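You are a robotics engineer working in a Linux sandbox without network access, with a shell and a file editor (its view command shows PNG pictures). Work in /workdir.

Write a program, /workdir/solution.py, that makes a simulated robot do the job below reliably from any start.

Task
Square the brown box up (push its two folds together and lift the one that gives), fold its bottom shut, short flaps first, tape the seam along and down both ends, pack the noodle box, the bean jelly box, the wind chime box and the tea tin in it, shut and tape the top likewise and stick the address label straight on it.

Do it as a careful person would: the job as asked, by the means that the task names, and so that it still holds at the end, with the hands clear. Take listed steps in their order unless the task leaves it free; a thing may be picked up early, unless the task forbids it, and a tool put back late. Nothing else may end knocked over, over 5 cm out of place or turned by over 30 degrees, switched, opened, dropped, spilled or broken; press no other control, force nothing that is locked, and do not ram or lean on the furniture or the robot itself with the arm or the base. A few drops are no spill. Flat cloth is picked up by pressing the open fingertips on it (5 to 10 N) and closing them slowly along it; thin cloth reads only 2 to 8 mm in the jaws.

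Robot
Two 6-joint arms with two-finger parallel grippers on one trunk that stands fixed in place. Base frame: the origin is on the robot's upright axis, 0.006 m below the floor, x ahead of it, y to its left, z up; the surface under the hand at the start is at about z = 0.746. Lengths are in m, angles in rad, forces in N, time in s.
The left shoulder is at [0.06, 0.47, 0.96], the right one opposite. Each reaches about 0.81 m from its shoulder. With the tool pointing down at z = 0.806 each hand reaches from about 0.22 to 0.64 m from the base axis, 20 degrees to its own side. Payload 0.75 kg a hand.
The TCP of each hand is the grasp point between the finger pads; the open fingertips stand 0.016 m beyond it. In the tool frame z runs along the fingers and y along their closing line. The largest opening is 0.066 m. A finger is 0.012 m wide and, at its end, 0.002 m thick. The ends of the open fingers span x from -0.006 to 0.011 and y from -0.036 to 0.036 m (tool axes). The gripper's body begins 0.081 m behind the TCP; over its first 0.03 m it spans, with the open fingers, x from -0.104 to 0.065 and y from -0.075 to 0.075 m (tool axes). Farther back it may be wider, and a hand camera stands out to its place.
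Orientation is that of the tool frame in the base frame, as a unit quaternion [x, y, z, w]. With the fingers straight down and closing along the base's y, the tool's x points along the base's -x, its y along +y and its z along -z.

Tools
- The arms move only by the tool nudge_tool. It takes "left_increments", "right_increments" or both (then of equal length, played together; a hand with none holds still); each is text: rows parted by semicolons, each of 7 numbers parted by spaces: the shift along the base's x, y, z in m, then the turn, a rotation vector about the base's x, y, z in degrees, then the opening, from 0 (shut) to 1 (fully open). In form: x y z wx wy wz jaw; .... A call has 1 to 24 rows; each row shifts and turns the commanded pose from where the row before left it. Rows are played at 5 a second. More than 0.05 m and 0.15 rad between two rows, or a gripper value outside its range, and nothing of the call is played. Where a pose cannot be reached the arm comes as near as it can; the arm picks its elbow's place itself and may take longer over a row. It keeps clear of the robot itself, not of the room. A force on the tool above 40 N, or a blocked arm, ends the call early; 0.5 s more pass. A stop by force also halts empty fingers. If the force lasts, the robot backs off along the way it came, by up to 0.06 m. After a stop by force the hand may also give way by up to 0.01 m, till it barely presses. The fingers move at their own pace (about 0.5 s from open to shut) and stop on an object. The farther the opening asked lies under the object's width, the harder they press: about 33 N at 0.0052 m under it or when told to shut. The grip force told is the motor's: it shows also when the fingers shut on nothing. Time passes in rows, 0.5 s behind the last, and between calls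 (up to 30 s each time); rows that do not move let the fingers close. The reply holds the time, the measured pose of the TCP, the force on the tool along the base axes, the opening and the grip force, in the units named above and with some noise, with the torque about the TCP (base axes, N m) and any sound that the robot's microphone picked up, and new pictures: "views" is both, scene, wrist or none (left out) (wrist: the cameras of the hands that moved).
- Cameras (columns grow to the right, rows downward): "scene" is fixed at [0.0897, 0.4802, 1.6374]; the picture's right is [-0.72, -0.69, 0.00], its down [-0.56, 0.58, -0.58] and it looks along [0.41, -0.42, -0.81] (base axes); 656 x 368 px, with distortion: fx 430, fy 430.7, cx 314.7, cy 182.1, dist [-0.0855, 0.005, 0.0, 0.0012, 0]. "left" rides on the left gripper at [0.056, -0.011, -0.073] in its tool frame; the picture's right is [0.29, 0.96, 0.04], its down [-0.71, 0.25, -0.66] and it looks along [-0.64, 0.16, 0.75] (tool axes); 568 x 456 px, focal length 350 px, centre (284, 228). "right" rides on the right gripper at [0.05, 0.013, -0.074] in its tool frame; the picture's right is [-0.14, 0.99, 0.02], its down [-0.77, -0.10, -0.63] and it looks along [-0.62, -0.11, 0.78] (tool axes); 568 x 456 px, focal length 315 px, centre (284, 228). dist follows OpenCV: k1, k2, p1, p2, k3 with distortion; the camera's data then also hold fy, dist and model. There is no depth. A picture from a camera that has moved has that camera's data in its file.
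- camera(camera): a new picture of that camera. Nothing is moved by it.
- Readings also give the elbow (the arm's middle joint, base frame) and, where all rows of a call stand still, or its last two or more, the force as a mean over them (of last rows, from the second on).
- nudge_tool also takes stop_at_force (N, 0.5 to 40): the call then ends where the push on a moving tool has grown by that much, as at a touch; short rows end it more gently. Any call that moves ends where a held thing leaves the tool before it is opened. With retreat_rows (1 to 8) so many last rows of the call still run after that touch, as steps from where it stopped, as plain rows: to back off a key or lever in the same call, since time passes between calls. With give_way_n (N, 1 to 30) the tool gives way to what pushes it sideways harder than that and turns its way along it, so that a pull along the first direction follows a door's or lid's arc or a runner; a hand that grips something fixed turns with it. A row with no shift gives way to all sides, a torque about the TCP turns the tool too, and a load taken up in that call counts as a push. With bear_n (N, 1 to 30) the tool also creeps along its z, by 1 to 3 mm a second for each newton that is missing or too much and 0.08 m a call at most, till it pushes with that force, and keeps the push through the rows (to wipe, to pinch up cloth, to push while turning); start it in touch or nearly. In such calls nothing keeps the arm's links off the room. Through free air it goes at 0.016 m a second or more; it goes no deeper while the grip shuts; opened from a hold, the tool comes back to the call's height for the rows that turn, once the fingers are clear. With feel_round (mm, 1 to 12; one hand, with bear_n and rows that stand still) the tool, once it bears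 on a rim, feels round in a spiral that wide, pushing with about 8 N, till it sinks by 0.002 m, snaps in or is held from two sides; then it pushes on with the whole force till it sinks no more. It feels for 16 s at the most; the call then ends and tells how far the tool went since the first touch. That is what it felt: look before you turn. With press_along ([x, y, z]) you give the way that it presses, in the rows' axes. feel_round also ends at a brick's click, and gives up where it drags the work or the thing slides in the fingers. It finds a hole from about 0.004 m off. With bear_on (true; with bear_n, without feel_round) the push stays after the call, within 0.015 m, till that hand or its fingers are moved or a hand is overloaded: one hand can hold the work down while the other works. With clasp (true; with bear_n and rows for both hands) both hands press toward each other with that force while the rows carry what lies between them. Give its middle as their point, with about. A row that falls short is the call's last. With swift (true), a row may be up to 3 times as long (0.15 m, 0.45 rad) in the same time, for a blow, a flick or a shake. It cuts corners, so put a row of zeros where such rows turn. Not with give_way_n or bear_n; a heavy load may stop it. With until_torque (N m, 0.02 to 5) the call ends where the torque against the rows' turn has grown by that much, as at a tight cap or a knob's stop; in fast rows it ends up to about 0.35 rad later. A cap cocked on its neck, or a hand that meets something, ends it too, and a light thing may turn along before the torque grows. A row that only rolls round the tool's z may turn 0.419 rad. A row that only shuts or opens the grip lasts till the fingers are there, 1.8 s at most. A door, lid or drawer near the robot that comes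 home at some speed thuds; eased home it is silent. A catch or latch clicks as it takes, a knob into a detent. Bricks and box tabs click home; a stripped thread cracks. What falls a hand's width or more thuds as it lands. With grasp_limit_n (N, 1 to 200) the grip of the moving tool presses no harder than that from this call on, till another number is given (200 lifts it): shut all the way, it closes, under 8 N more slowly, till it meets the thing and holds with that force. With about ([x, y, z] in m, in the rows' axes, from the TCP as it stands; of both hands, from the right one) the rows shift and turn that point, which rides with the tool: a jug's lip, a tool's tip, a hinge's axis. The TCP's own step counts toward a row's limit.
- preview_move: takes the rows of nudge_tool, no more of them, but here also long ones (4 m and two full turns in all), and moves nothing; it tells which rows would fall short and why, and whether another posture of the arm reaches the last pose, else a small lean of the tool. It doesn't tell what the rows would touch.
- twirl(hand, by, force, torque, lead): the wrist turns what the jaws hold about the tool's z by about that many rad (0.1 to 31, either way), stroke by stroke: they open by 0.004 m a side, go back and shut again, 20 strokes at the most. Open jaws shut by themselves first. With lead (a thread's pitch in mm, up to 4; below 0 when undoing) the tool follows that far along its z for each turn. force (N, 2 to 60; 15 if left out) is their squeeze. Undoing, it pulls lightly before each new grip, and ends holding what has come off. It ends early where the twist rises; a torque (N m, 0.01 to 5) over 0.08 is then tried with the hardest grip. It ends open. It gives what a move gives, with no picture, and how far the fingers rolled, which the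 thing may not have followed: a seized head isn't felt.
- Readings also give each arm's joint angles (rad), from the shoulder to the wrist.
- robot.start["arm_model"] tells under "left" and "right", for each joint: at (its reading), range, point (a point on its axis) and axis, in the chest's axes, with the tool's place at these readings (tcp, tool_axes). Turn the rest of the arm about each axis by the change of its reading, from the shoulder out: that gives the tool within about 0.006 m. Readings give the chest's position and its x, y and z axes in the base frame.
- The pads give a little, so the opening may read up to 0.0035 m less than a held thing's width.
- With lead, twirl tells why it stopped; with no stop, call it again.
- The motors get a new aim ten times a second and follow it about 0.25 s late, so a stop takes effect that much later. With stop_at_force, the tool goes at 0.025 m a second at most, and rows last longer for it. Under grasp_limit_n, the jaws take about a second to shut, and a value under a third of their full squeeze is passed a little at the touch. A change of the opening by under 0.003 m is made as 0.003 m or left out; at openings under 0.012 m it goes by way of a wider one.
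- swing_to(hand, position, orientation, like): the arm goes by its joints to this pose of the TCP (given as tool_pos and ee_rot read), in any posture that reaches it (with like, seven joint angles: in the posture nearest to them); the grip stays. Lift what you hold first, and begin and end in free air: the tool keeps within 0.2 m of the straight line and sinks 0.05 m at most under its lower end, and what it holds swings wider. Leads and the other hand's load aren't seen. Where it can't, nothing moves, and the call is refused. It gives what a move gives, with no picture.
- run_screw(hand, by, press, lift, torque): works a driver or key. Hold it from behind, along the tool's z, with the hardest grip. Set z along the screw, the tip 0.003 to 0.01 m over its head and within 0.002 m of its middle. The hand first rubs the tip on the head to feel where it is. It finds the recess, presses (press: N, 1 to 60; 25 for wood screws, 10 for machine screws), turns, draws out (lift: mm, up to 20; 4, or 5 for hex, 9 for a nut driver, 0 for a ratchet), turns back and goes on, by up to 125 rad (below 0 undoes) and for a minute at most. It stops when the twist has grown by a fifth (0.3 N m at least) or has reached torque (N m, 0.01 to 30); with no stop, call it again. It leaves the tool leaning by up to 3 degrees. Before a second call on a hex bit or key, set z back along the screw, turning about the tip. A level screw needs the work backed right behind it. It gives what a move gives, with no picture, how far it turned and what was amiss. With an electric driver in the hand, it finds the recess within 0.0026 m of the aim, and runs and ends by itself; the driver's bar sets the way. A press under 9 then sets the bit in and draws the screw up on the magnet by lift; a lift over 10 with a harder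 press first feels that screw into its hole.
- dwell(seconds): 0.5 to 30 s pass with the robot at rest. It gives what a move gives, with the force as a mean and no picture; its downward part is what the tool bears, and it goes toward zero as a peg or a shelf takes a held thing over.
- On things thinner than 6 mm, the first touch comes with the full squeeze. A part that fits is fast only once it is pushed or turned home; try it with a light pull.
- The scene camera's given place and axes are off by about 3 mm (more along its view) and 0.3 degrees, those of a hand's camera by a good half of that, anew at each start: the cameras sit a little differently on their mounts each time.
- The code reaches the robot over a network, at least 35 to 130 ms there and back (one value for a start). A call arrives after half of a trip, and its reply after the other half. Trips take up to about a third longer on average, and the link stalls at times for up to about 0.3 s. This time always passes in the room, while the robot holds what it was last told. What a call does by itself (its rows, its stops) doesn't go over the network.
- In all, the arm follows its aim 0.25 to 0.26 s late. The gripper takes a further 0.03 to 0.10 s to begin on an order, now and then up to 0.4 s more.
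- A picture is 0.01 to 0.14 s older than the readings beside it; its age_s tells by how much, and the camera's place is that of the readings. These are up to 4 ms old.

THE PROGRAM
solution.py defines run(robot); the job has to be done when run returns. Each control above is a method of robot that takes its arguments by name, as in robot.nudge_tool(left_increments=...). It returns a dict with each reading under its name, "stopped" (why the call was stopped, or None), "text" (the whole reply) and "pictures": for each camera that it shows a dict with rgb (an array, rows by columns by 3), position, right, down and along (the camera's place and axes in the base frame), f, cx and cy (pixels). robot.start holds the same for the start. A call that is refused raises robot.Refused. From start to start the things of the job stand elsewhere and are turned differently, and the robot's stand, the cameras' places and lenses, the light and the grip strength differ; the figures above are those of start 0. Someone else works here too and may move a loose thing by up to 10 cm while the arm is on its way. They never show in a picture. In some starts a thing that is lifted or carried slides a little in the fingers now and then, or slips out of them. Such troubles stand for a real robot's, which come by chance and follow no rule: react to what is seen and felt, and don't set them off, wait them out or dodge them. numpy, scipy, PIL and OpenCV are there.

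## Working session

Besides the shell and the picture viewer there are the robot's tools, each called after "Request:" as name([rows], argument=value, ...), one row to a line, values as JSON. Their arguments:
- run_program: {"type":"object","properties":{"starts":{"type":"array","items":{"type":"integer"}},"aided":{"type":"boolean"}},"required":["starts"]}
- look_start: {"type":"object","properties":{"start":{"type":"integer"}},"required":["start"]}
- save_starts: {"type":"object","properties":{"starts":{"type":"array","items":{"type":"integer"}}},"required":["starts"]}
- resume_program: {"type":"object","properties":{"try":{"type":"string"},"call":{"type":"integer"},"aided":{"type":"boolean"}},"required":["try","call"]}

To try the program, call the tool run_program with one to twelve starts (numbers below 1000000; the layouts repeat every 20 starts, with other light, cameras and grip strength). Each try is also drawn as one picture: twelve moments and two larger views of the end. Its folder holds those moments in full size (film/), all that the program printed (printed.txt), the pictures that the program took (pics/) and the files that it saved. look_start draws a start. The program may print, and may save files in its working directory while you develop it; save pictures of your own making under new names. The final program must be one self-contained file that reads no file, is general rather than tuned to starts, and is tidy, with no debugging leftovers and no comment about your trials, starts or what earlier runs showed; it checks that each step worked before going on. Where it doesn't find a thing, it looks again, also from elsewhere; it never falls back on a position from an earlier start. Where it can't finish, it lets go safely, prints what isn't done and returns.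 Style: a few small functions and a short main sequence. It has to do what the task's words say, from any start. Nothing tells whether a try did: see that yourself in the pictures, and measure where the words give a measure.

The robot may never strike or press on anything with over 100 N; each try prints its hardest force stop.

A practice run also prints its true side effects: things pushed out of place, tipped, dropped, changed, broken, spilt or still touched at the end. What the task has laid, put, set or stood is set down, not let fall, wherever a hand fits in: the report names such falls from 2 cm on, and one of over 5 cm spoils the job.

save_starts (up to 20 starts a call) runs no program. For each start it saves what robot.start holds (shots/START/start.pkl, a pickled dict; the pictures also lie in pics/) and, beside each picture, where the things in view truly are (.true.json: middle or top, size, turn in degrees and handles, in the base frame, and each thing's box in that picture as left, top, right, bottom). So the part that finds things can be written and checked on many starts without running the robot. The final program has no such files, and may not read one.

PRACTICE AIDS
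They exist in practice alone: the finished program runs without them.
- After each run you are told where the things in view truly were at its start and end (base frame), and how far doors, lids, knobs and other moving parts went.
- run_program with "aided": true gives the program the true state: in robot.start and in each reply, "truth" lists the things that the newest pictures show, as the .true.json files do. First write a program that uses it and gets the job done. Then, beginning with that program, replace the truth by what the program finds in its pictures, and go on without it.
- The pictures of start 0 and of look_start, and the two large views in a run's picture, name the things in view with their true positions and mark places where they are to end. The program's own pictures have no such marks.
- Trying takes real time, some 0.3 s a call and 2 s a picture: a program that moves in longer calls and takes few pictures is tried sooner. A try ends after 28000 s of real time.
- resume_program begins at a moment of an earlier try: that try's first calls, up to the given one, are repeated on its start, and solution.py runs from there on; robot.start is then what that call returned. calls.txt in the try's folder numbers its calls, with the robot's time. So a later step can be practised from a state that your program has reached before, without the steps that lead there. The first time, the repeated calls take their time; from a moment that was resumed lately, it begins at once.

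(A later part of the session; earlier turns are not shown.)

```bash
cd /workdir && cat src/c_view.py src/d_things.py
```

```text
# ---------------------------------------------------------------- pictures

MAP_CELL = 0.004
MAP = np.stack(np.meshgrid(np.arange(0.1, 0.9, MAP_CELL), np.arange(-0.75, 0.75, MAP_CELL), [0]), -1)[:, :, 0]


def camera_pose(picture):
    axes = np.column_stack([picture["right"], picture["down"], picture["along"]])
    return pose(picture["position"], Rotation.from_matrix(axes).as_matrix())


def ramp(values, zero, one):
    return np.clip((values - zero) / (one - zero), 0, 1)


def sample(image, pixels):
    """The image's values at a grid of pixels, NaN outside it."""
    grid = np.clip(pixels, -9, 9999).astype(np.float32)
    return cv2.remap(np.float32(image), grid[..., 0], grid[..., 1], cv2.INTER_LINEAR, borderValue=(np.nan,) * 3)


class View:
    """A picture with its camera and with the arms' readings at that moment."""

    def __init__(self, picture, arms, arm=None):
        self.raw = np.asarray(picture["rgb"])
        self.f = vec(picture["f"], picture.get("fy", picture["f"]))
        self.c = vec(picture["cx"], picture["cy"]) - 0.5
        self.dist = np.array(picture.get("dist", np.zeros(5)), float)
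        self.told, self.arm = camera_pose(picture), arm
        self.states = {other: (other.reading, other.width, other.cargo) for other in arms}
        self.white = np.ones(3)
        self.correct(BASE)

    def correct(self, scene_error):
        """Put the camera where it truly is."""
        if self.arm:
            reading = self.states[self.arm][0]
            self.T = self.arm.fk(reading + self.arm.offset) @ inv(self.arm.fk(reading)) @ self.told @ self.arm.mount_error
        else:
            self.T = self.told @ scene_error

    def project(self, points):
        v = (points - self.T[:3, 3]) @ self.T[:3, :3]
        depth = np.maximum(v[..., 2], 1e-3)
        x, y = v[..., 0] / depth, v[..., 1] / depth
        k1, k2, p1, p2, k3 = self.dist
        r2 = np.minimum(x * x + y * y, 2.0)
        gain = 1 + r2 * (k1 + r2 * (k2 + r2 * k3))
        return np.stack([x * gain + 2 * p1 * x * y + p2 * (r2 + 2 * x * x),
                         y * gain + p1 * (r2 + 2 * y * y) + 2 * p2 * x * y], -1) * self.f + self.c

    def cover(self, bodies):
        """The pixels that convex bodies, each given by its corners, take up."""
        mask = np.zeros(self.raw.shape[:2], np.uint8)
        for corners in bodies:
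            if apply(inv(self.T), corners)[:, 2].min() > -0.02:
                hull = cv2.convexHull(np.int32(np.clip(self.project(corners), -3e4, 3e4) * 8))
                cv2.fillConvexPoly(mask, hull, 1, shift=3)
        return mask

    def hidden(self, blocks=(), cargo=True):
        """The pixels that show the robot or one of the blocks."""
        bodies = [block.corners for block in blocks]
        for arm, (reading, width, held) in self.states.items():
            q = reading + arm.offset
            parts = finger_parts(width) + PALM * (arm is not self.arm) + [block.corners for block in held] * cargo
            bodies += [apply(arm.fk(q), part) for part in parts]
            bodies += [limb.corners for limb in arm.limbs(q) if arm is not self.arm]
        return cv2.dilate(self.cover(bodies), np.ones((7, 7) if self.arm else (3, 3))) > 0

    def table_grey(self, height):
        """Colours of the grey pixels in the middle of the table, each scaled to a mean of 1."""
        grid = MAP[70:290:2, 50:140:2] + height * Z
        colours = sample(np.where(self.hidden()[..., None], np.nan, self.raw), self.project(grid)).reshape(-1, 3)
        high, low = colours.max(1), colours.min(1)
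        colours = colours[(high < 248) & (low > 55) & (high < 1.45 * low)]
        return colours / colours.mean(1, keepdims=True)

    @cached_property
    def rgb(self):
        return np.float32(np.minimum(self.raw / self.white, 255 / self.white.max()))

    @cached_property
    def tint(self):
        """Hue (0 red, 60 yellow, 120 green, 240 blue) and strength of each pixel's colour."""
        r, g, b = cv2.split(np.log(cv2.GaussianBlur(self.rgb, (0, 0), 0.7) + 12))
        return cv2.cartToPolar(r - (g + b) / 2, (g - b) * 0.866, angleInDegrees=True)[::-1]

    @cached_property
    def lightness(self):
        """Each pixel's brightness against that of the picture's light parts."""
        grey = self.rgb.max(2)
        return grey / np.percentile(grey, 88)


def tinted(hue, spread, weakest, strongest=9.0):
    """A colour: a function that tells for each pixel of a view how like it is, from 0 to 1."""
    def likeness(view):
        hues, strength = view.tint
        return (ramp(np.abs(wrap(hues - hue)), spread + 8, spread) * ramp(strength, 0.55 * weakest, weakest)
                * ramp(strength, 1.25 * strongest, strongest))
    return likeness


def dark(view):
    return ramp(view.lightness, 0.72, 0.58) * ramp(view.tint[1], 0.42, 0.3)


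def not_dark(view):
    return 1 - dark(view)


def white(view):
    return ramp(view.lightness, 0.72, 0.86) * ramp(view.tint[1], 0.2, 0.12)


def printed(view):
    """Dark strokes on a light ground."""
    ground = cv2.morphologyEx(view.lightness, cv2.MORPH_CLOSE, np.ones((17, 17)))
    ink = ramp(view.lightness / ground, 0.8, 0.55) * ramp(ground, 0.7, 0.85) * ramp(view.tint[1], 0.25, 0.15)
    return ramp(cv2.blur(ink, (7, 7)), 0, 0.4)


def either(*colours):
    return lambda view: np.max([colour(view) for colour in colours], axis=0)


def both(*colours):
    return lambda view: np.min([colour(view) for colour in colours], axis=0)


def filled(colour):
    """The colour's patches together with what is printed on them."""
    def likeness(view):
        patches = cv2.morphologyEx(np.uint8(colour(view) > 0.5), cv2.MORPH_CLOSE, np.ones((3, 3)))
        result = np.zeros(patches.shape, np.float32)
        for contour in cv2.findContours(patches, cv2.RETR_EXTERNAL, cv2.CHAIN_APPROX_SIMPLE)[0]:
            hull, (x, y, w, h) = cv2.convexHull(contour), cv2.boundingRect(contour)
            if patches[y:y + h, x:x + w].sum() > 0.22 * cv2.contourArea(hull):
                cv2.fillConvexPoly(result, hull, 1)
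        return result
    return likeness


def from_above(views, colour, hidden, height):
    """How much of the colour each view shows in each cell of the map, taken at that height; NaN where it is not seen."""
    return np.array([sample(np.where(mask, np.nan, colour(view)), view.project(MAP + height * Z))
                     for view, mask in zip(views, hidden)])


def search(views, marks, hidden, yaws, allowed=1):
    """The few places (x, y and yaw) where a thing is most likely to lie.

    The marks are (block, colour) pairs of the thing at the origin. Each should show its colour, and its surroundings not.
    """
    maps = []
    for block, colour in marks:
        seen = from_above(views, colour, hidden, block.T[2, 3])
        maps.append(np.float32((np.nansum(seen, 0) + 0.05) / (np.isfinite(seen).sum(0) + 0.3)) ** 2)
    peaks = []
    for yaw in yaws:
        score = allowed
        for (block, _), likeness in zip(marks, maps):
            outline = apply(turn(Z, yaw), block.corners)[:, :2] / MAP_CELL
            half = int(np.abs(outline).max()) + 8
            inside = np.zeros((2 * half + 1,) * 2, np.float32)
            cv2.fillConvexPoly(inside, cv2.convexHull(np.int32((outline + half) * 8)), 1, shift=3)
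            around = cv2.dilate(inside, np.ones((15, 15))) - cv2.dilate(inside, np.ones((7, 7)))
            contrast = cv2.filter2D(likeness, -1, inside / inside.sum() - 1.7 * around / around.sum())
            score = score * (np.maximum(contrast, 0) + 0.02)
        cell = np.unravel_index(score.argmax(), score.shape)
        peaks.append(vec(score[cell], *MAP[cell][:2], yaw))
    places = []
    for peak in sorted(peaks, key=lambda peak: -peak[0]):
        if all(np.abs((peak[1:] - place) / (0.03, 0.03, 14)).max() > 1 for place in places):
            places.append(peak[1:])
    return places[:5]


def outline_points(view, bodies, hidden, merged):
    """Points on the visible outline of convex bodies, as weights on their corners, and the outward directions there."""
    pixels = view.project(np.vstack(bodies))
    count = len(pixels)
    weights, normals, first = [np.zeros((0, count))], [np.zeros((0, 2))], 0
    for corners in bodies:
        hull = first + cv2.convexHull(np.float32(pixels[first:first + len(corners)]), returnPoints=False)[:, 0]
        first += len(corners)
        for i, j in zip(hull, np.roll(hull, -1)):
            edge = pixels[j] - pixels[i]
            if 1.5 < norm(edge) < 3000:
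                t = np.linspace(0, 1, 2 * int(norm(edge) / 7) + 3)[1::2]
                weights.append(np.zeros((len(t), count)))
                weights[-1][:, i], weights[-1][:, j] = 1 - t, t
                normals.append(np.tile(unit((edge[1], -edge[0])), (len(t), 1)))
    weights, normals = np.vstack(weights), np.vstack(normals)
    if len(weights):
        at = view.project(weights @ np.vstack(bodies))[None]
        keep = (sample(hidden, at)[0] == 0) & (sample(view.cover(bodies * merged), at + 2.5 * normals)[0] < 0.3)
        weights, normals = weights[keep], normals[keep]
    return weights, normals


def find_edges(view, likeness, pixels, normals, reach, merged):
    """How far out along each normal the colour ends; NaN where it is not seen to end."""
    steps = np.arange(-reach - 5.0, reach + 6.0)
    lines = pixels[:, None] + normals[:, None] * steps[:, None]
    beside = normals[:, None, ::-1] * (1.5, -1.5)
    like = sample(likeness, lines)
    rgb = np.mean([sample(view.rgb, lines + k * beside) for k in (-1, 0, 1)], axis=0)
    middle = np.arange(5, len(steps) - 5)
    inside, outside = (np.max([like[:, middle + side * k] for k in ks], axis=0) for side, ks in ((-1, (2, 3)), (1, (3,))))
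    slope = np.nan_to_num(np.linalg.norm(np.gradient(rgb, axis=1), axis=2))
    sharp = np.sqrt(slope[:, middle] / (slope[:, middle] + 12))
    score = np.nan_to_num(inside - merged * outside) * sharp * (1 - 0.15 * np.abs(steps[middle]) / reach)
    score *= (slope[:, middle] >= slope[:, middle - 1]) & (slope[:, middle] >= slope[:, middle + 1])
    rows, best = np.arange(len(pixels)), middle[score.argmax(1)]
    before, peak, after = (slope[rows, best + k] for k in (-1, 0, 1))
    fraction = np.clip((before - after) / (2 * (before + after - 2 * peak) - 1e-6), -0.5, 0.5)
    return np.where(score.max(1) > 0.22, steps[best] + fraction, np.nan)


def rough_fit(views, blocks_of, limits, colour, hidden):
    """The values, within the limits to either side, at which blocks_of(values) covers most of the colour and least else."""
    def misfit(values):
        bodies = [block.corners for block in blocks_of(values)]
        return sum(loss[view.cover(bodies) > 0].sum() for view, loss in zip(views, losses))

    losses = [(0.5 - colour(view)) * ~mask * (1 if view.arm else 3) for view, mask in zip(views, hidden)]
    return differential_evolution(misfit, list(zip(-limits, limits)), maxiter=30, popsize=4, polish=False, seed=0).x


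Fit = namedtuple("Fit", "values seen agreed share")


def fit(views, blocks_of, guess, doubt, colour, hidden, reaches=(16, 10, 5, 3, 2), merged=True):
    """Adjust the values until the outline of blocks_of(values) lies on the colour's edges in the views.

    doubt tells how far off each guess may be. Unless they are merged, each block has an outline of its own.
    The result also tells how many outline points each view shows, how many of them agree, and their share in all.
    """
    likeness = [np.where(mask, np.nan, colour(view)) for view, mask in zip(views, hidden)]

    def bodies_at(change):
        return [block.corners for block in blocks_of(guess + change * doubt)]

    def misses(change):
        corners = np.vstack(bodies_at(change))
        return [np.sum((view.project(weights @ corners) - edge) * normals, axis=1) for view, weights, normals, edge in marks]

    def residuals(change):
        miss = np.nan_to_num(np.concatenate(misses(change))) / scale
        return np.r_[np.sign(miss) * np.sqrt(np.log1p(miss ** 2)) * 0.5, change]

    change = np.zeros(len(guess))
    for reach in reaches:
        bodies, marks, scale = bodies_at(change), [], max(reach / 4, 0.7)
        for view, like, mask in zip(views, likeness, hidden):
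            weights, normals = outline_points(view, bodies, mask, merged)
            edge = view.project(weights @ np.vstack(bodies))
            if len(edge):
                edge += normals * find_edges(view, like, edge, normals, reach if view.arm else reach // 3 + 2, merged)[:, None]
            marks.append((view, weights, normals, edge))
        change = least_squares(residuals, change, max_nfev=6, ftol=1e-3).x
    seen, agreed = np.transpose([(len(miss), np.sum(np.abs(miss) < 2)) for miss in misses(change)])
    return Fit(guess + change * doubt, seen, agreed, agreed.sum() / (seen.sum() + 10))


# ---------------------------------------------------------------- the things of the job

BROWN = tinted(36, 13, 0.26, 0.62)
CARD, FLAP = 0.004, 0.0813
SHORT, LONG = [0, 2], [1, 3]  # the walls, counted round the box from the one on its +x side
HALF = (0.115, 0.08, 0.115, 0.08)  # from the box's middle to the inside of each wall
HINGE = (0.0465, 0.0505, 0.0465, 0.0505)  # from the middle of each wall to its flaps
END, SIDE, TOP = HALF[0] + CARD, HALF[1] + CARD, HINGE[1] + CARD  # the outside of the shut box, from its middle
ACROSS = -90  # the yaw at which each hand has one end of the box before it
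ASLANT = -37  # the yaw at which the right hand can go all along the seam


class Carton:
    """The brown box. Its x runs along the seams and its z toward the end that is being worked on."""

    def __init__(self, T, corner=2.0, upper=(0, 0, 0, 0), lower=(0, 0, 0, 0)):
        self.T, self.corner = T, corner  # the corner angle is 90 when the box is square
        self.upper, self.lower = vec(*upper), vec(*lower)  # how far each flap is folded inward

    def wall(self, k):
        """The frame in the middle of a wall's inner face, with x outward."""
        if k in SHORT:
            return self.T @ turn(Z, 90 * k) @ level(HALF[k], 0, 0, self.corner - 90)
        return self.T @ turn(Z, 90 * k) @ shift(HALF[k] * sin(self.corner), -HALF[k] * cos(self.corner), 0)

    def walls(self):
        return [span(self.wall(k), (0, -HALF[k - 1], -HINGE[k]), (CARD, HALF[k - 1], HINGE[k])) for k in range(4)]

    def rim(self, k, end=1):
        return self.wall(k) @ shift(0, 0, end * HINGE[k])

    def hinge(self, k, end=1):
        """The frame in the middle of a flap's crease, with the flap along its z and x out of its outer face."""
        return self.rim(k, end) @ turn(Y, -self.upper[k] if end > 0 else self.lower[k])

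    def flaps(self, end):
        return [span(self.hinge(k, end), (0, 0.0027 - HALF[k - 1], 0), (CARD, HALF[k - 1] - 0.0027, end * FLAP))
                for k in range(4)]

    def blocks(self):
        return self.walls() + self.flaps(1) + self.flaps(-1)

    def holds(self, thing):
        return self.lower.min() > 45 and np.all(np.abs((inv(self.T) @ thing.T)[:2, 3]) < HALF[:2])

    def at(self, T):
        return Carton(T, self.corner, self.upper, self.lower)

    def resting(self, height):
        """The same box, raised or lowered so that it rests on that height."""
        return self.at(shift(0, 0, height - min(block.corners[:, 2].min() for block in self.blocks())) @ self.T)


def lying_carton(x, y, table, yaw, corner):
    return Carton(level(x, y, table + CARD + HALF[1] * sin(corner), yaw) @ turn(X, 90), corner)


BLUE, WINE = tinted(217, 12, 0.3), tinted(-1, 16, 0.27, 0.62)
CREAM = both(tinted(48, 16, 0.11, 0.3), lambda view: ramp(view.lightness, 0.4, 0.55))
GREEN, GOLD, MINT = tinted(103, 20, 0.2), tinted(52, 12, 0.25), tinted(145, 18, 0.15)
RED, ORANGE = tinted(2, 13, 0.62), tinted(35, 11, 0.75)


class Kind:
    """A loose thing. Its frame is on the table; the fingers close along its y."""

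    size, yaws = vec(), range(0, 180, 5)
    spins, pitches = (0, 180), (0, 10, -10, 20, -20, 15, 25, 30, -30, 38, 45, 52, 60)  # how the hand may be turned and leant on it
    force, weight, merged = 12, 1.0, True

    def __init__(self, name, colour, **traits):
        self.__dict__.update(name=name, colour=colour, **traits)

    def bulk(self, size):
        """The room that it takes up."""
        return [Block(shift(0, 0, size[2] / 2), size, CUBE if len(self.yaws) > 1 else DRUM)]

    def body(self, size):
        """The parts whose outline, in its colour, tells exactly where it is."""
        return self.bulk(size)

    @cached_property
    def marks(self):
        """The parts, with their colours, that tell it from other things."""
        return [(self.bulk(self.size)[0], filled(self.colour))]

    def hold(self, size):
        """Where the fingertips take it."""
        return vec(0, 0, size[2] - 0.018)

    def openings(self, size):
        return [min(size[1] + play, OPEN) for play in (0.015, 0.009)]


class Thing(namedtuple("Thing", "kind T size")):
    def blocks(self):
        return [block.moved(self.T) for block in self.kind.bulk(self.size)]

    def body(self):
        return [block.moved(self.T) for block in self.kind.body(self.size)]

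    def moved(self, T):
        return self._replace(T=T @ self.T)

    def lying(self):
        return self._replace(T=level(*self.T[:3, 3], yaw_of(self.T)))


def patch(width, height, shape=CUBE):
    return Block(shift(0, 0, height), vec(width, width, 0), shape)


NOODLES = Kind("noodle box", BLUE, size=vec(0.17, 0.05, 0.032))
JELLY = Kind("bean jelly box", WINE, size=vec(0.125, 0.044, 0.03))
CHIME = Kind("wind chime box", either(CREAM, white), size=vec(0.055, 0.055, 0.054), spins=(0, 90, 180, 270),
             yaws=range(0, 90, 5), marks=[(patch(0.054, 0.02), filled(CREAM)), (patch(0.024, 0.054), printed)], merged=False,
             body=lambda size: [Block(shift(0, 0, size[2] / 2), size), Block(shift(0, 0, size[2]), size * (1, 1, 0))])
TIN = Kind("tea tin", either(GREEN, GOLD), size=vec(0.05, 0.05, 0.07), spins=range(0, 360, 30), yaws=(0,),
           marks=[(patch(0.05, 0.015, DRUM), filled(GREEN)), (patch(0.05, 0.066, DRUM), filled(GOLD))])
GOODS = (NOODLES, JELLY, CHIME, TIN)

HANDLE = span(BASE, (-0.1524, -0.0267, 0.0153), (-0.0236, -0.0073, 0.0427))
ROLL = span(BASE, (-0.017, -0.045, 0.005), (0.091, 0.063, 0.054), DRUM)
HUB = span(BASE, (-0.001, -0.029, 0.054), (0.075, 0.047, 0.055), DRUM)
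ROLLER = span(BASE, (0.1295, -0.0625, 0.003), (0.1535, -0.0385, 0.055), DRUM)
NOSE = span(BASE, (0.06, -0.055, 0.0), (0.14, -0.015, 0.055))
GUN = Kind("tape gun", either(RED, ORANGE), yaws=range(0, 360, 6), spins=(180, 175, 185, 170, 190), force=200, weight=4.7,
           marks=[(HUB, RED), (HANDLE, RED)], body=lambda size: [ROLL, HANDLE], openings=lambda size: [0.04],
           bulk=lambda size: [ROLL, ROLLER, NOSE, HANDLE], hold=lambda size: vec(-0.033, -0.017, 0.021))

SHEET = span(BASE, (-0.038, -0.057, 0.075), (0.038, 0.057, 0.0755))
HEADER = span(BASE, (-0.038, 0.037, 0.075), (0.038, 0.057, 0.075))
FEEDER = span(BASE, (-0.06, -0.033, 0), (0.06, 0.085, 0.075))
OVERHANG = span(BASE, (-0.04, -0.059, 0.02), (0.04, 0, 0.076))
LABEL = Kind("address label", either(white, MINT), yaws=range(0, 360, 6), body=lambda size: [SHEET],
             marks=[(SHEET, either(white, MINT)), (HEADER, MINT), (FEEDER, filled(dark))], bulk=lambda size: [OVERHANG, FEEDER])
```

```bash
cd /workdir && cat src/e_bench.py src/f_hands.py
```

```text
# ---------------------------------------------------------------- looking

CEILING = 0.085  # nothing loose stands higher on the table; the hands travel above it
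DEPTH = 0.47  # of the part of the table that is worked on
SWING = 0.165  # the radius that the box needs to be turned round
SPOTS = {"left": [(0.43, 0.0), (0.35, 0.3), (0.58, 0.3), (0.42, 0.48)], "right": [(0.43, -0.06), (0.33, -0.33), (0.52, -0.42)]}


def slight(change):
    return pose(change[:3], rot(change[3:]))


class Bench(Motion):
    """The robot with what it knows of the table and of the things on it."""

    def __init__(self, robot):
        super().__init__(robot)
        self.table = shift(0.3, 0, 0.746)  # a pose on its front edge, with x inward
        self.clutter = np.zeros((1, 3))  # places where the table was not seen to be bare
        self.box, self.things = None, {}
        self.gun_place = None  # where the tape gun is to be put back, while it is away from there
        self.scene_camera = Block(camera_pose(robot.start["pictures"]["scene"]), vec(0.12, 0.06, 0.06))
        self.scene_error, self.greys = BASE, {}

    def room(self):
        """The robot's platform, the scene camera, the back of the table and the wall on its left."""
        return [span(BASE, (-0.4, -0.6, 0), (0.178, 0.6, 0.83)), self.scene_camera,
                span(self.table, (DEPTH + 0.02, -1, 0), (1, 1, 0.3)), span(self.table, (-1, 0.61, 0), (1, 1, 1))]

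    def top(self, height=0.0):
        return span(self.table, (0, -1, -0.3), (1, 1, height))

    def loose(self, but=None):
        return [block for kind, thing in self.things.items() if kind is not but for block in thing.blocks()]

    def carton(self):
        return self.box.blocks() if self.box else []

    @cached_property
    def work_spot(self):
        """The place nearest to the robot where the box can be turned round on the table."""
        def drawback(spot):
            return norm(spot - wanted) - 4 * clearance(vec(*spot, self.table[2, 3])[None], self.things[LABEL].blocks(), SWING)

        wanted = vec(max(0.42, self.table[0, 3] + 0.135), -0.025)
        return min((wanted + (x, y) for x in np.arange(0, 0.04, 0.01) for y in np.arange(-0.06, 0.06, 0.01)), key=drawback)

    def headroom(self, T):
        """How far a hand at T has to rise to be above all that is around it, with what it holds."""
        near = [block for block in self.carton() if block.gaps(T[None, :3, 3]) < 0.15]
        return max(max(block.corners[:, 2].max() for block in near + [self.top(CEILING)]) + 0.07 - T[2, 3], 0.04)

    def reach(self, arm, plan):
        """Bring the hand to the first pose of a plan."""
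        if plan.cost > 2:
            raise Trouble(f"the {arm.name} hand has no room or no reach")
        arm.opening = arm.opening if arm.cargo else plan.opening
        self.travel(arm, plan.q, self.room() + self.carton() + [self.top(CEILING)])

    def snap(self, arm=None):
        """A picture by a hand's camera or by the scene camera."""
        name = arm.name if arm else "scene"
        self.wait(0.5)
        view = View(self.robot.camera(camera=name)["pictures"][name], self.arms, arm)
        view.correct(self.scene_error)
        self.greys[name] = (self.greys.get(name, [np.ones((1, 3))]) + [view.table_grey(self.table[2, 3])])[:10]
        view.white = np.median(np.vstack(self.greys[name]), axis=0)
        return view

    def look(self, arm, target, side=0, elevation=55, distance=0.33, roll=0):
        """A picture of a point, taken about so far round from the arm's own direction and so steeply."""
        def way_of(opening, aside, steeper, farther):
            bearing = np.degrees(np.arctan2(*(target - arm.shoulder)[1::-1])) + (side + aside) * arm.sign
            gaze = (turn(Z, bearing) @ turn(Y, elevation + steeper))[:3, 0]
            eye = pointing(target - (distance + farther) * gaze, gaze, np.cross(Z, gaze)) @ turn(Z, roll * arm.sign)
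            return [eye @ inv(pointing(arm.camera[:3, 3], (0.005, 0, 0.03) - arm.camera[:3, 3], Y))]

        other = self.other(arm)
        blocks = self.room() + self.carton() + [self.top(CEILING + 0.02)] + other.blocks(other.q)
        self.reach(arm, arm.choose(way_of, blocks, opening=[OPEN], aside=(0, 15, -15, 30, -30), steeper=(0, -8, 8, -16, 20, 32),
                                   farther=(0, 0.04, 0.08)))
        return self.snap(arm)

    def scan(self):
        """Pictures of the whole table."""
        views = []
        for arm in self.free_arms():
            views += [self.look(arm, vec(*spot, self.table[2, 3]), 0, 62, 0.43) for spot in SPOTS[arm.name]]
            self.park(arm)
        return views + [self.snap()]

    def park(self, arm):
        self.reach(arm, Plan(0, PARKED, None, OPEN, None))

    def calibrate(self, views):
        """Find the flat box, and learn from pictures of it how far off the joints' readings and the cameras are."""
        flat = span(shift(0, 0, self.table[2, 3]), (-0.195, -0.13, 0), (0.195, 0.13, 0.01))
        x, y, yaw = search(views, [(flat, BROWN)], [view.hidden() for view in views], range(-180, 0, 4))[0]
        close = []
        for arm in self.arms:
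            for side, elevation, roll in ((45, 55, -30), (0, 45, -90), (0, 52, 0), (-45, 55, 30), (0, 45, 90)):
                close.append(self.look(arm, vec(x, y, flat.T[2, 3]), side, elevation, 0.36, roll))
            self.park(arm)
        close.append(self.snap())

        def blocks_of(values):
            self.scene_error = slight(values[4:10])
            for arm, errors in zip(self.arms, values[10:].reshape(2, 12)):
                arm.offset, arm.mount_error = errors[:6], slight(errors[6:])
            for view in close:
                view.correct(self.scene_error)
            return lying_carton(*values[:4], 2).blocks()

        per_arm = [0.025, 0.004, 0.004, 0.05, 0.03, 0.04, 0.0015, 0.0015, 0.0025, 0.003, 0.003, 0.003]
        doubt = vec(0.02, 0.02, 0.012, 5, 0.003, 0.003, 0.005, 0.005, 0.005, 0.005, *per_arm * 2)
        result = fit(close, blocks_of, vec(x, y, self.table[2, 3], yaw, *[0] * 30), doubt, BROWN,
                     [view.hidden() for view in close], (70, 40, 20, 8, 4, 2))
        blocks_of(result.values)
        for view in views:
            view.correct(self.scene_error)
        self.box, self.table = lying_carton(*result.values[:4], 2), shift(self.table[0, 3], 0, result.values[2])
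        return result

    def find_edge(self, views):
        """Find the table's front edge, before which the floor shows dark."""
        seen = from_above(views, dark, [view.hidden() for view in views], self.table[2, 3])
        darkness = np.nansum(seen - 0.5, 0) / (np.isfinite(seen).sum(0) + 0.5) * (np.abs(MAP[..., 1]) < 0.42)
        yaws, depths = np.arange(-15, 16), np.arange(0, 0.5, MAP_CELL)
        before = np.cumsum([np.histogram(MAP @ turn(Z, yaw)[:3, 0], depths, weights=darkness)[0] for yaw in yaws], axis=1)
        i, j = np.unravel_index(before.argmax(), before.shape)
        self.table = turn(Z, yaws[i]) @ shift(depths[j + 1], 0, self.table[2, 3])

    def locate(self, kind, views, near=None):
        """The likeliest place of a thing in the views, and the share of its outline that agrees with it."""
        allowed = np.all(np.abs(apply(inv(self.table), MAP)[..., :2] - (DEPTH / 2, 0)) < (DEPTH / 2, 0.6), axis=2)
        if near:
            allowed &= np.linalg.norm(MAP[..., :2] - near.T[:2, 3], axis=2) < 0.15
        marks = [(block.moved(shift(0, 0, self.table[2, 3])), colour) for block, colour in kind.marks]
        places = search(views, marks, [view.hidden() for view in views], kind.yaws, allowed)
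        return max((self.refine(Thing(kind, level(x, y, self.table[2, 3], yaw), kind.size), views) for x, y, yaw in places),
                   key=lambda found: found[1])

    def refine(self, thing, views, size_doubt=0.05, reaches=(16, 10, 5, 3, 2)):
        def thing_of(values):
            return Thing(kind, level(*values[:2], thing.T[2, 3], values[2]), values[3:])

        kind = thing.kind
        result = fit(views, lambda values: thing_of(values).body(),
                     vec(*thing.T[:2, 3], yaw_of(thing.T), *thing.size), vec(0.015, 0.015, 15, *kind.size * size_doubt),
                     kind.colour, [view.hidden() for view in views], reaches, kind.merged)
        return thing_of(result.values), result.share

    def find(self, kind):
        """Look closely at a thing: where it was, then from other sides, then wherever a scan shows it."""
        likely = self.things[kind]
        for sides in ((-25, 25), (50, 0), (-25, 25), (-50, 0)):
            views = [self.look(self.nearest_arm(likely.T), likely.T[:3, 3] + 0.03 * Z, side, 58, 0.3) for side in sides]
            found, share = self.locate(kind, views, likely)
            if share > 0.62:
                self.things[kind] = found
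                return found
            if sides[0] > 0:
                likely = self.locate(kind, self.scan())[0]
        raise Trouble(f"the {kind.name} is not to be found")

    def free_arms(self):
        return [arm for arm in self.arms if not (arm.busy or arm.cargo)]

    def nearest_arm(self, T):
        return min(self.free_arms(), key=lambda arm: norm(T[:3, 3] - arm.shoulder))

    def find_box(self, corner=0.1, flaps=0.1):
        """Look at the box, which is about as expected, from both sides. The arguments tell how unsure its angles are."""
        def box_of(values):
            T = shift(*values[:2], 0) @ pose(old.T[:3, 3]) @ turn(Z, values[2]) @ pose(0, old.T[:3, :3])
            return Carton(T, old.corner + values[3], old.upper + values[4:8], old.lower + values[8:]).resting(self.table[2, 3])

        def blocks_of(values):
            return box_of(values).blocks()

        old, views, guess = self.box, [], np.zeros(12)
        doubt, colour = vec(0.02, 0.02, 8, corner, *[flaps] * 4, *[3] * 4), either(BROWN, ORANGE)
        for side, elevation in ((0, 45), (25, 35), (-25, 55)):
            views += [self.look(arm, box_of(guess).T[:3, 3], side, elevation, 0.38) for arm in self.free_arms()] + [self.snap()]
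            hidden = [view.hidden(self.loose()) for view in views]
            if side:
                guess = rough_fit(views, blocks_of, doubt * (8, 8, 5, 4, 8, 8, 8, 8, 1, 1, 1, 1), colour, hidden)
            fit_from = partial(fit, views, blocks_of, doubt=doubt, colour=colour, hidden=hidden, reaches=(40, 24, 12, 6, 3, 2))
            result = fit_from(guess)
            if result.share < 0.85:
                result = max(result, fit_from(result.values), key=lambda result: result.share)
            if result.share > 0.7:
                self.box = box_of(result.values)
                return self.box
        raise Trouble("the box is not as it should be")

    def survey(self):
        """Find the table and everything on it."""
        for arm in self.arms:
            self.swing(arm, PARKED)
        for _ in range(3):
            views = self.scan()
            if self.calibrate(views).share > 0.7:
                break
        else:
            raise Trouble("the flat box is not to be found")
        self.find_edge(views)
        for kind in (*GOODS, GUN, LABEL):
            self.things[kind], share = self.locate(kind, views)
            if share < 0.5:
                self.find(kind)
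        self.find_clutter(views)

    def look_round(self):
        """See whether any of the things outside the box has been moved."""
        views = self.scan()
        for kind in [kind for kind, thing in self.things.items() if not self.box.holds(thing)]:
            found, share = self.locate(kind, views)
            if share > 0.6:
                self.things[kind] = found

    def find_clutter(self, views):
        """Note where the table is not seen to be bare: evenly grey, all the way from its front edge or from the box."""
        def bare(view):
            shade = cv2.GaussianBlur(np.log(view.lightness + 0.05), (0, 0), 1.2)
            even = (cv2.morphologyEx(shade, cv2.MORPH_GRADIENT, np.ones((5, 5))) < 0.05) & (view.tint[1] < 0.14)
            patches = cv2.connectedComponents(cv2.erode(np.uint8(even), np.ones((5, 5))))[1]
            start = view.cover([block.corners for block in surely_table]) > 0
            return np.where(start.any(), np.isin(patches, patches[start]) & (patches > 0), np.nan)

        known, cells = self.loose() + self.carton(), MAP + self.table[2, 3] * Z
        surely_table = [span(self.table, (0.02, y, 0), (0.04, y + 0.1, 0)) for y in np.arange(-0.5, 0.4, 0.1)]
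        surely_table.append(Block(self.box.T, vec(0.3, 0, 0.35)))
        seen = from_above(views, bare, [view.hidden(known) for view in views], self.table[2, 3])
        gaps = np.min([block.gaps(np.vstack(cells)) for block in known], axis=0).reshape(seen[0].shape)
        covered = np.uint8((np.nansum(seen - 0.3, 0) <= 0) & (gaps > 0.025))
        self.clutter = cells[cv2.morphologyEx(covered, cv2.MORPH_OPEN, np.ones((13, 13))) > 0][::3]


# ---------------------------------------------------------------- taking and putting things

ABOVE = CEILING + 0.03


def raised(T, height):
    return shift(0, 0, height) @ T


def hold_on(thing, spin):
    """The level frame at the place where the fingertips take a thing."""
    return thing.T @ shift(thing.kind.hold(thing.size)) @ turn(Z, spin)


def grasp(hold, pitch, roll=0, along=0):
    return tip_at(hold @ turn(X, roll), (along, 0, 0), (sin(pitch), 0, -cos(pitch)), Y)


def over(arm, T, height):
    """The pose so high over T; near the end of its reach the hand leans back there."""
    tip = pose((T @ TIP)[:3, 3])
    lean = np.interp(norm(apply(raised(T, height), -HAND * Z) - arm.shoulder), (0.51, 0.58), (0, 16))
    return raised(tip @ turn(unit(np.cross(tip[:3, 3] - arm.shoulder, Z)), lean) @ inv(tip) @ T, height)


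def feel_table(bench, arm):
    """Lower the fingertips in small steps till they are held up, and tell how high they are then."""
    def lowest(T):
        return arm.hand_points(T, arm.opening)[:, 2].min()

    for height in bench.table[2, 3] + np.arange(0.002, -0.014, -0.002):
        bench.go(arm, raised(arm.aim, height - lowest(arm.aim)), speed=0.03)
        if lowest(arm.at) > height + 0.005:
            break
    return lowest(arm.at)


def take(bench, arm, kind, plan):
    """Check from close by that a thing is still there, and shut the fingers on it."""
    if not bench.other(arm).busy:
        bench.park(bench.other(arm))
    bench.reach(arm, plan)
    thing, (spin, pitch, roll, along) = bench.things[kind], (plan.choice.get(name, 0) for name in ("spin", "pitch", "roll", "along"))
    bench.go(arm, raised(grasp(hold_on(thing, spin), pitch, roll, along), 0.045))
    bench.settle(arm)
    seen, share = bench.refine(thing, [bench.snap(arm)], 0.001, (30, 16, 8, 4, 3))
    if share < 0.4 or max(apart(seen.T, thing.T) / (0.012, 0.12)) > 1:
        raise Missed(f"the {kind.name} has moved")
    T = grasp(hold_on(seen, spin), pitch, roll, along)
    bench.go(arm, raised(T, 0.032), speed=0.05)
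    bench.settle(arm)
    bench.go(arm, T, speed=0.04)
    bench.grip([arm], 0, kind.force)
    squarely = spin if kind is TIN else round(spin / 90) * 90
    arm.carry(seen.moved(inv(grasp(hold_on(seen, squarely), pitch, 0, along))))
    if abs(arm.width - np.ptp(arm.cargo[-1].corners[:, 1])) > 0.006:
        raise Missed(f"the fingers did not shut well on the {kind.name}")
    bench.things[kind] = seen


def release(bench, arm, T, opening):
    """Let go of what the hand holds, which has come to rest with the tool at T."""
    bench.grip([arm], opening)
    bench.things[arm.held.kind] = arm.held.moved(T).lying()
    arm.carry()


def let_go(bench, arm):
    """Open the hand and draw it back and up."""
    arm.carry()
    bench.grip([arm], min(arm.width + 0.012, OPEN))
    arm.busy, back = False, raised(arm.aim @ shift(0, 0, -0.04), 0.01)
    with suppress(Trouble):
        bench.go(arm, back, speed=0.06)
        bench.go(arm, over(arm, back, bench.headroom(back)))


def again(bench, attempt, *arguments):
    """Make an attempt at handling a thing, and make it anew where the thing was missed."""
    for last in (False, False, False, True):
        try:
            return attempt(bench, *arguments)
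        except Missed:
            if last:
                raise
            let_go(bench, min(bench.arms, key=lambda arm: (arm.busy, not arm.cargo, arm.at[2, 3])))


def way_to_move(bench, thing, moves):
    """The arm and the best plan for moving a thing. Each move is a function from its hold to where that may go."""
    def way_of(opening, spin, pitch, roll, along, move):
        here, there = grasp(hold_on(thing, spin), pitch, roll, along), grasp(move(hold_on(thing, spin)), pitch, 0, along)
        return [over(arm, here, ABOVE), here, over(arm, there, bench.headroom(there)), raised(there, 0.04), there]

    def plan_for(along):
        return arm.choose(way_of, bench.room() + beside, bench.carton() + bench.loose() + [bench.top()], [2] * (kind is not GUN),
                          opening=kind.openings(thing.size), spin=kind.spins, pitch=kind.pitches, roll=(0, 12, -12),
                          along=[along], move=moves)

    kind, arm = thing.kind, bench.nearest_arm(thing.T)
    beside = [block for block in bench.loose(kind) if not bench.box.holds(block)]
    plan = plan_for(0)
    if plan.cost > 1.3 and kind in (NOODLES, JELLY):
        plan = min(plan, plan_for(-0.033), key=lambda plan: plan.cost)
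    return arm, plan


def put(bench, arm, way, opening):
    """Bring what the hand holds down by a way of three poses, and leave it there."""
    if arm.held.kind is not GUN:
        bench.reach(arm, Plan(0, arm.effort(way)[1], way, opening, None))
        bench.go(arm, way[1], speed=0.07)
        bench.settle(arm)
    bench.go(arm, raised(way[2], -0.003), speed=0.03)
    release(bench, arm, way[2], min(opening, arm.width + 0.012))
    bench.go(arm, way[1], way[0], speed=0.07)


def transfer(bench, kind, arm, plan):
    """Lift a thing over to another place; the heavy gun is slid there."""
    take(bench, arm, kind, plan)
    if kind is not GUN:
        bench.go(arm, raised(arm.aim, 0.035), plan.way[0], speed=0.05)
    put(bench, arm, plan.way[2:], plan.opening)


def obstacles(bench, kind):
    """What a thing that is set down on the table has to keep away from."""
    return bench.loose(kind) + bench.carton() + bench.room() + [span(bench.table, (-1, -1, -1), (-0.015, 1, 1))]


def opened_box(bench):
    """The box as it will stand to be packed."""
    return Carton(level(*bench.work_spot, bench.table[2, 3] + TOP, ASLANT), 90, (-36, -50) * 2, (90,) * 4)


def on_spot(bench, thing):
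    """How far a thing reaches into the room that the box needs on its work spot."""
    return SWING - clearance(vec(*bench.work_spot, thing.T[2, 3])[None], thing.blocks(), SWING)


def slide_gun(bench, points):
    """Move the gun just out of the way of a hand that is to pass through the points."""
    gun, others = bench.find(GUN), obstacles(bench, GUN)
    bench.gun_place = bench.gun_place or gun
    own = np.vstack([block.skin for block in gun.blocks()])
    avoided = np.vstack([points[points[:, 2] < own[:, 2].max() + 0.01], bench.clutter])
    steps = [vec(cos(bearing), sin(bearing), 0) * length for bearing in range(0, 360, 15) for length in np.arange(0.02, 0.15, 0.015)]
    steps.sort(key=lambda step: norm(step) - 20 * min(clearance(avoided - step, gun.blocks()) + 0.01,
                                                      clearance(own + step, others), 0.022))
    transfer(bench, GUN, *way_to_move(bench, gun, [shift(step).dot for step in steps[:3]]))


def set_aside(bench, kind, points=np.zeros((1, 3))):
    """Move a thing to where it is easy to get at, and out of the way of a hand that is to pass through the points."""
    def drawback(T):
        own, room = thing._replace(T=T).blocks()[0], Block(T @ shift(0, 0, 0.085), vec(thing.size[0], 0.1, 0.17))
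        return (0.1 * abs(norm(T[:2, 3] - shoulder) - 0.4) + 0.002 * np.sum(own.gaps(bench.clutter) < 0.002)
                + 2 * on_spot(bench, thing._replace(T=T)) - clearance(room.skin, others, 0.05)
                - 20 * clearance(own.skin, others, 0.014) - 3 * clearance(points, [own], 0.025))

    thing = bench.find(kind)
    shoulder, others = bench.nearest_arm(thing.T).shoulder[:2], obstacles(bench, kind) + opened_box(bench).blocks()
    places = [min((level(*shoulder, bench.table[2, 3], -np.sign(shoulder[1]) * bearing) @ level(out, 0, 0, yaw)
                   for bearing in range(-8, 50, 4)), key=drawback)
              for out in np.arange(0.25, 0.56, 0.025) for yaw in (0, -30, 30, -60, 60)]
    places += [shift(*step, 0) @ thing.T for step in itertools.product(np.linspace(-0.05, 0.05, 11), repeat=2)]
    places.sort(key=drawback)
    moves = [lambda hold, T=T: T @ shift(kind.hold(thing.size)) for T in places[:25] if drawback(T) < drawback(places[0]) + 0.03]
    transfer(bench, kind, *way_to_move(bench, thing, moves))


def make_room(bench, points):
    points = points[points[:, 2] < bench.table[2, 3] + CEILING]
    for kind, thing in bench.things.items():
        if kind is not LABEL and len(points) and not bench.box.holds(thing) and clearance(points, thing.blocks()) < 0.006:
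            again(bench, slide_gun, points) if kind is GUN else again(bench, set_aside, kind, points)


Each = namedtuple("Each", "left right")  # a stage that differs between the hands


def prepare(bench, hands, stages, **ranges):
    """Bring the hands to the first of some stages; hands[arm](arm, *stage, **choice) is the pose of each at a stage.

    For each hand the choice from the ranges is made that suits all stages best, and things that are in the way even
    so are first set aside. The result is a function that takes the hands on through stages, in step.
    """
    def way_of(arm, through, **choice):
        return [hands[arm](arm, *getattr(stage, arm.name, stage), **choice) for stage in through]

    def best(arm, blocks):
        return arm.choose(partial(way_of, arm, stages), bench.room() + blocks, [bench.top()], **ranges)

    def advance(further, speed=0.07):
        bench.move({arm: way_of(arm, further, **choices[arm]) for arm in hands}, speed)

    for arm in hands:
        if best(arm, bench.loose()).cost > 0.6:
            plan = best(arm, bench.things[LABEL].blocks())
            make_room(bench, np.vstack([arm.hand_points(T, plan.opening) for T in densely(plan.way)]))
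    choices = {}
    for arm in hands:
        plan = best(arm, bench.loose())
        bench.reach(arm, plan)
        choices[arm] = plan.choice
    return advance
```

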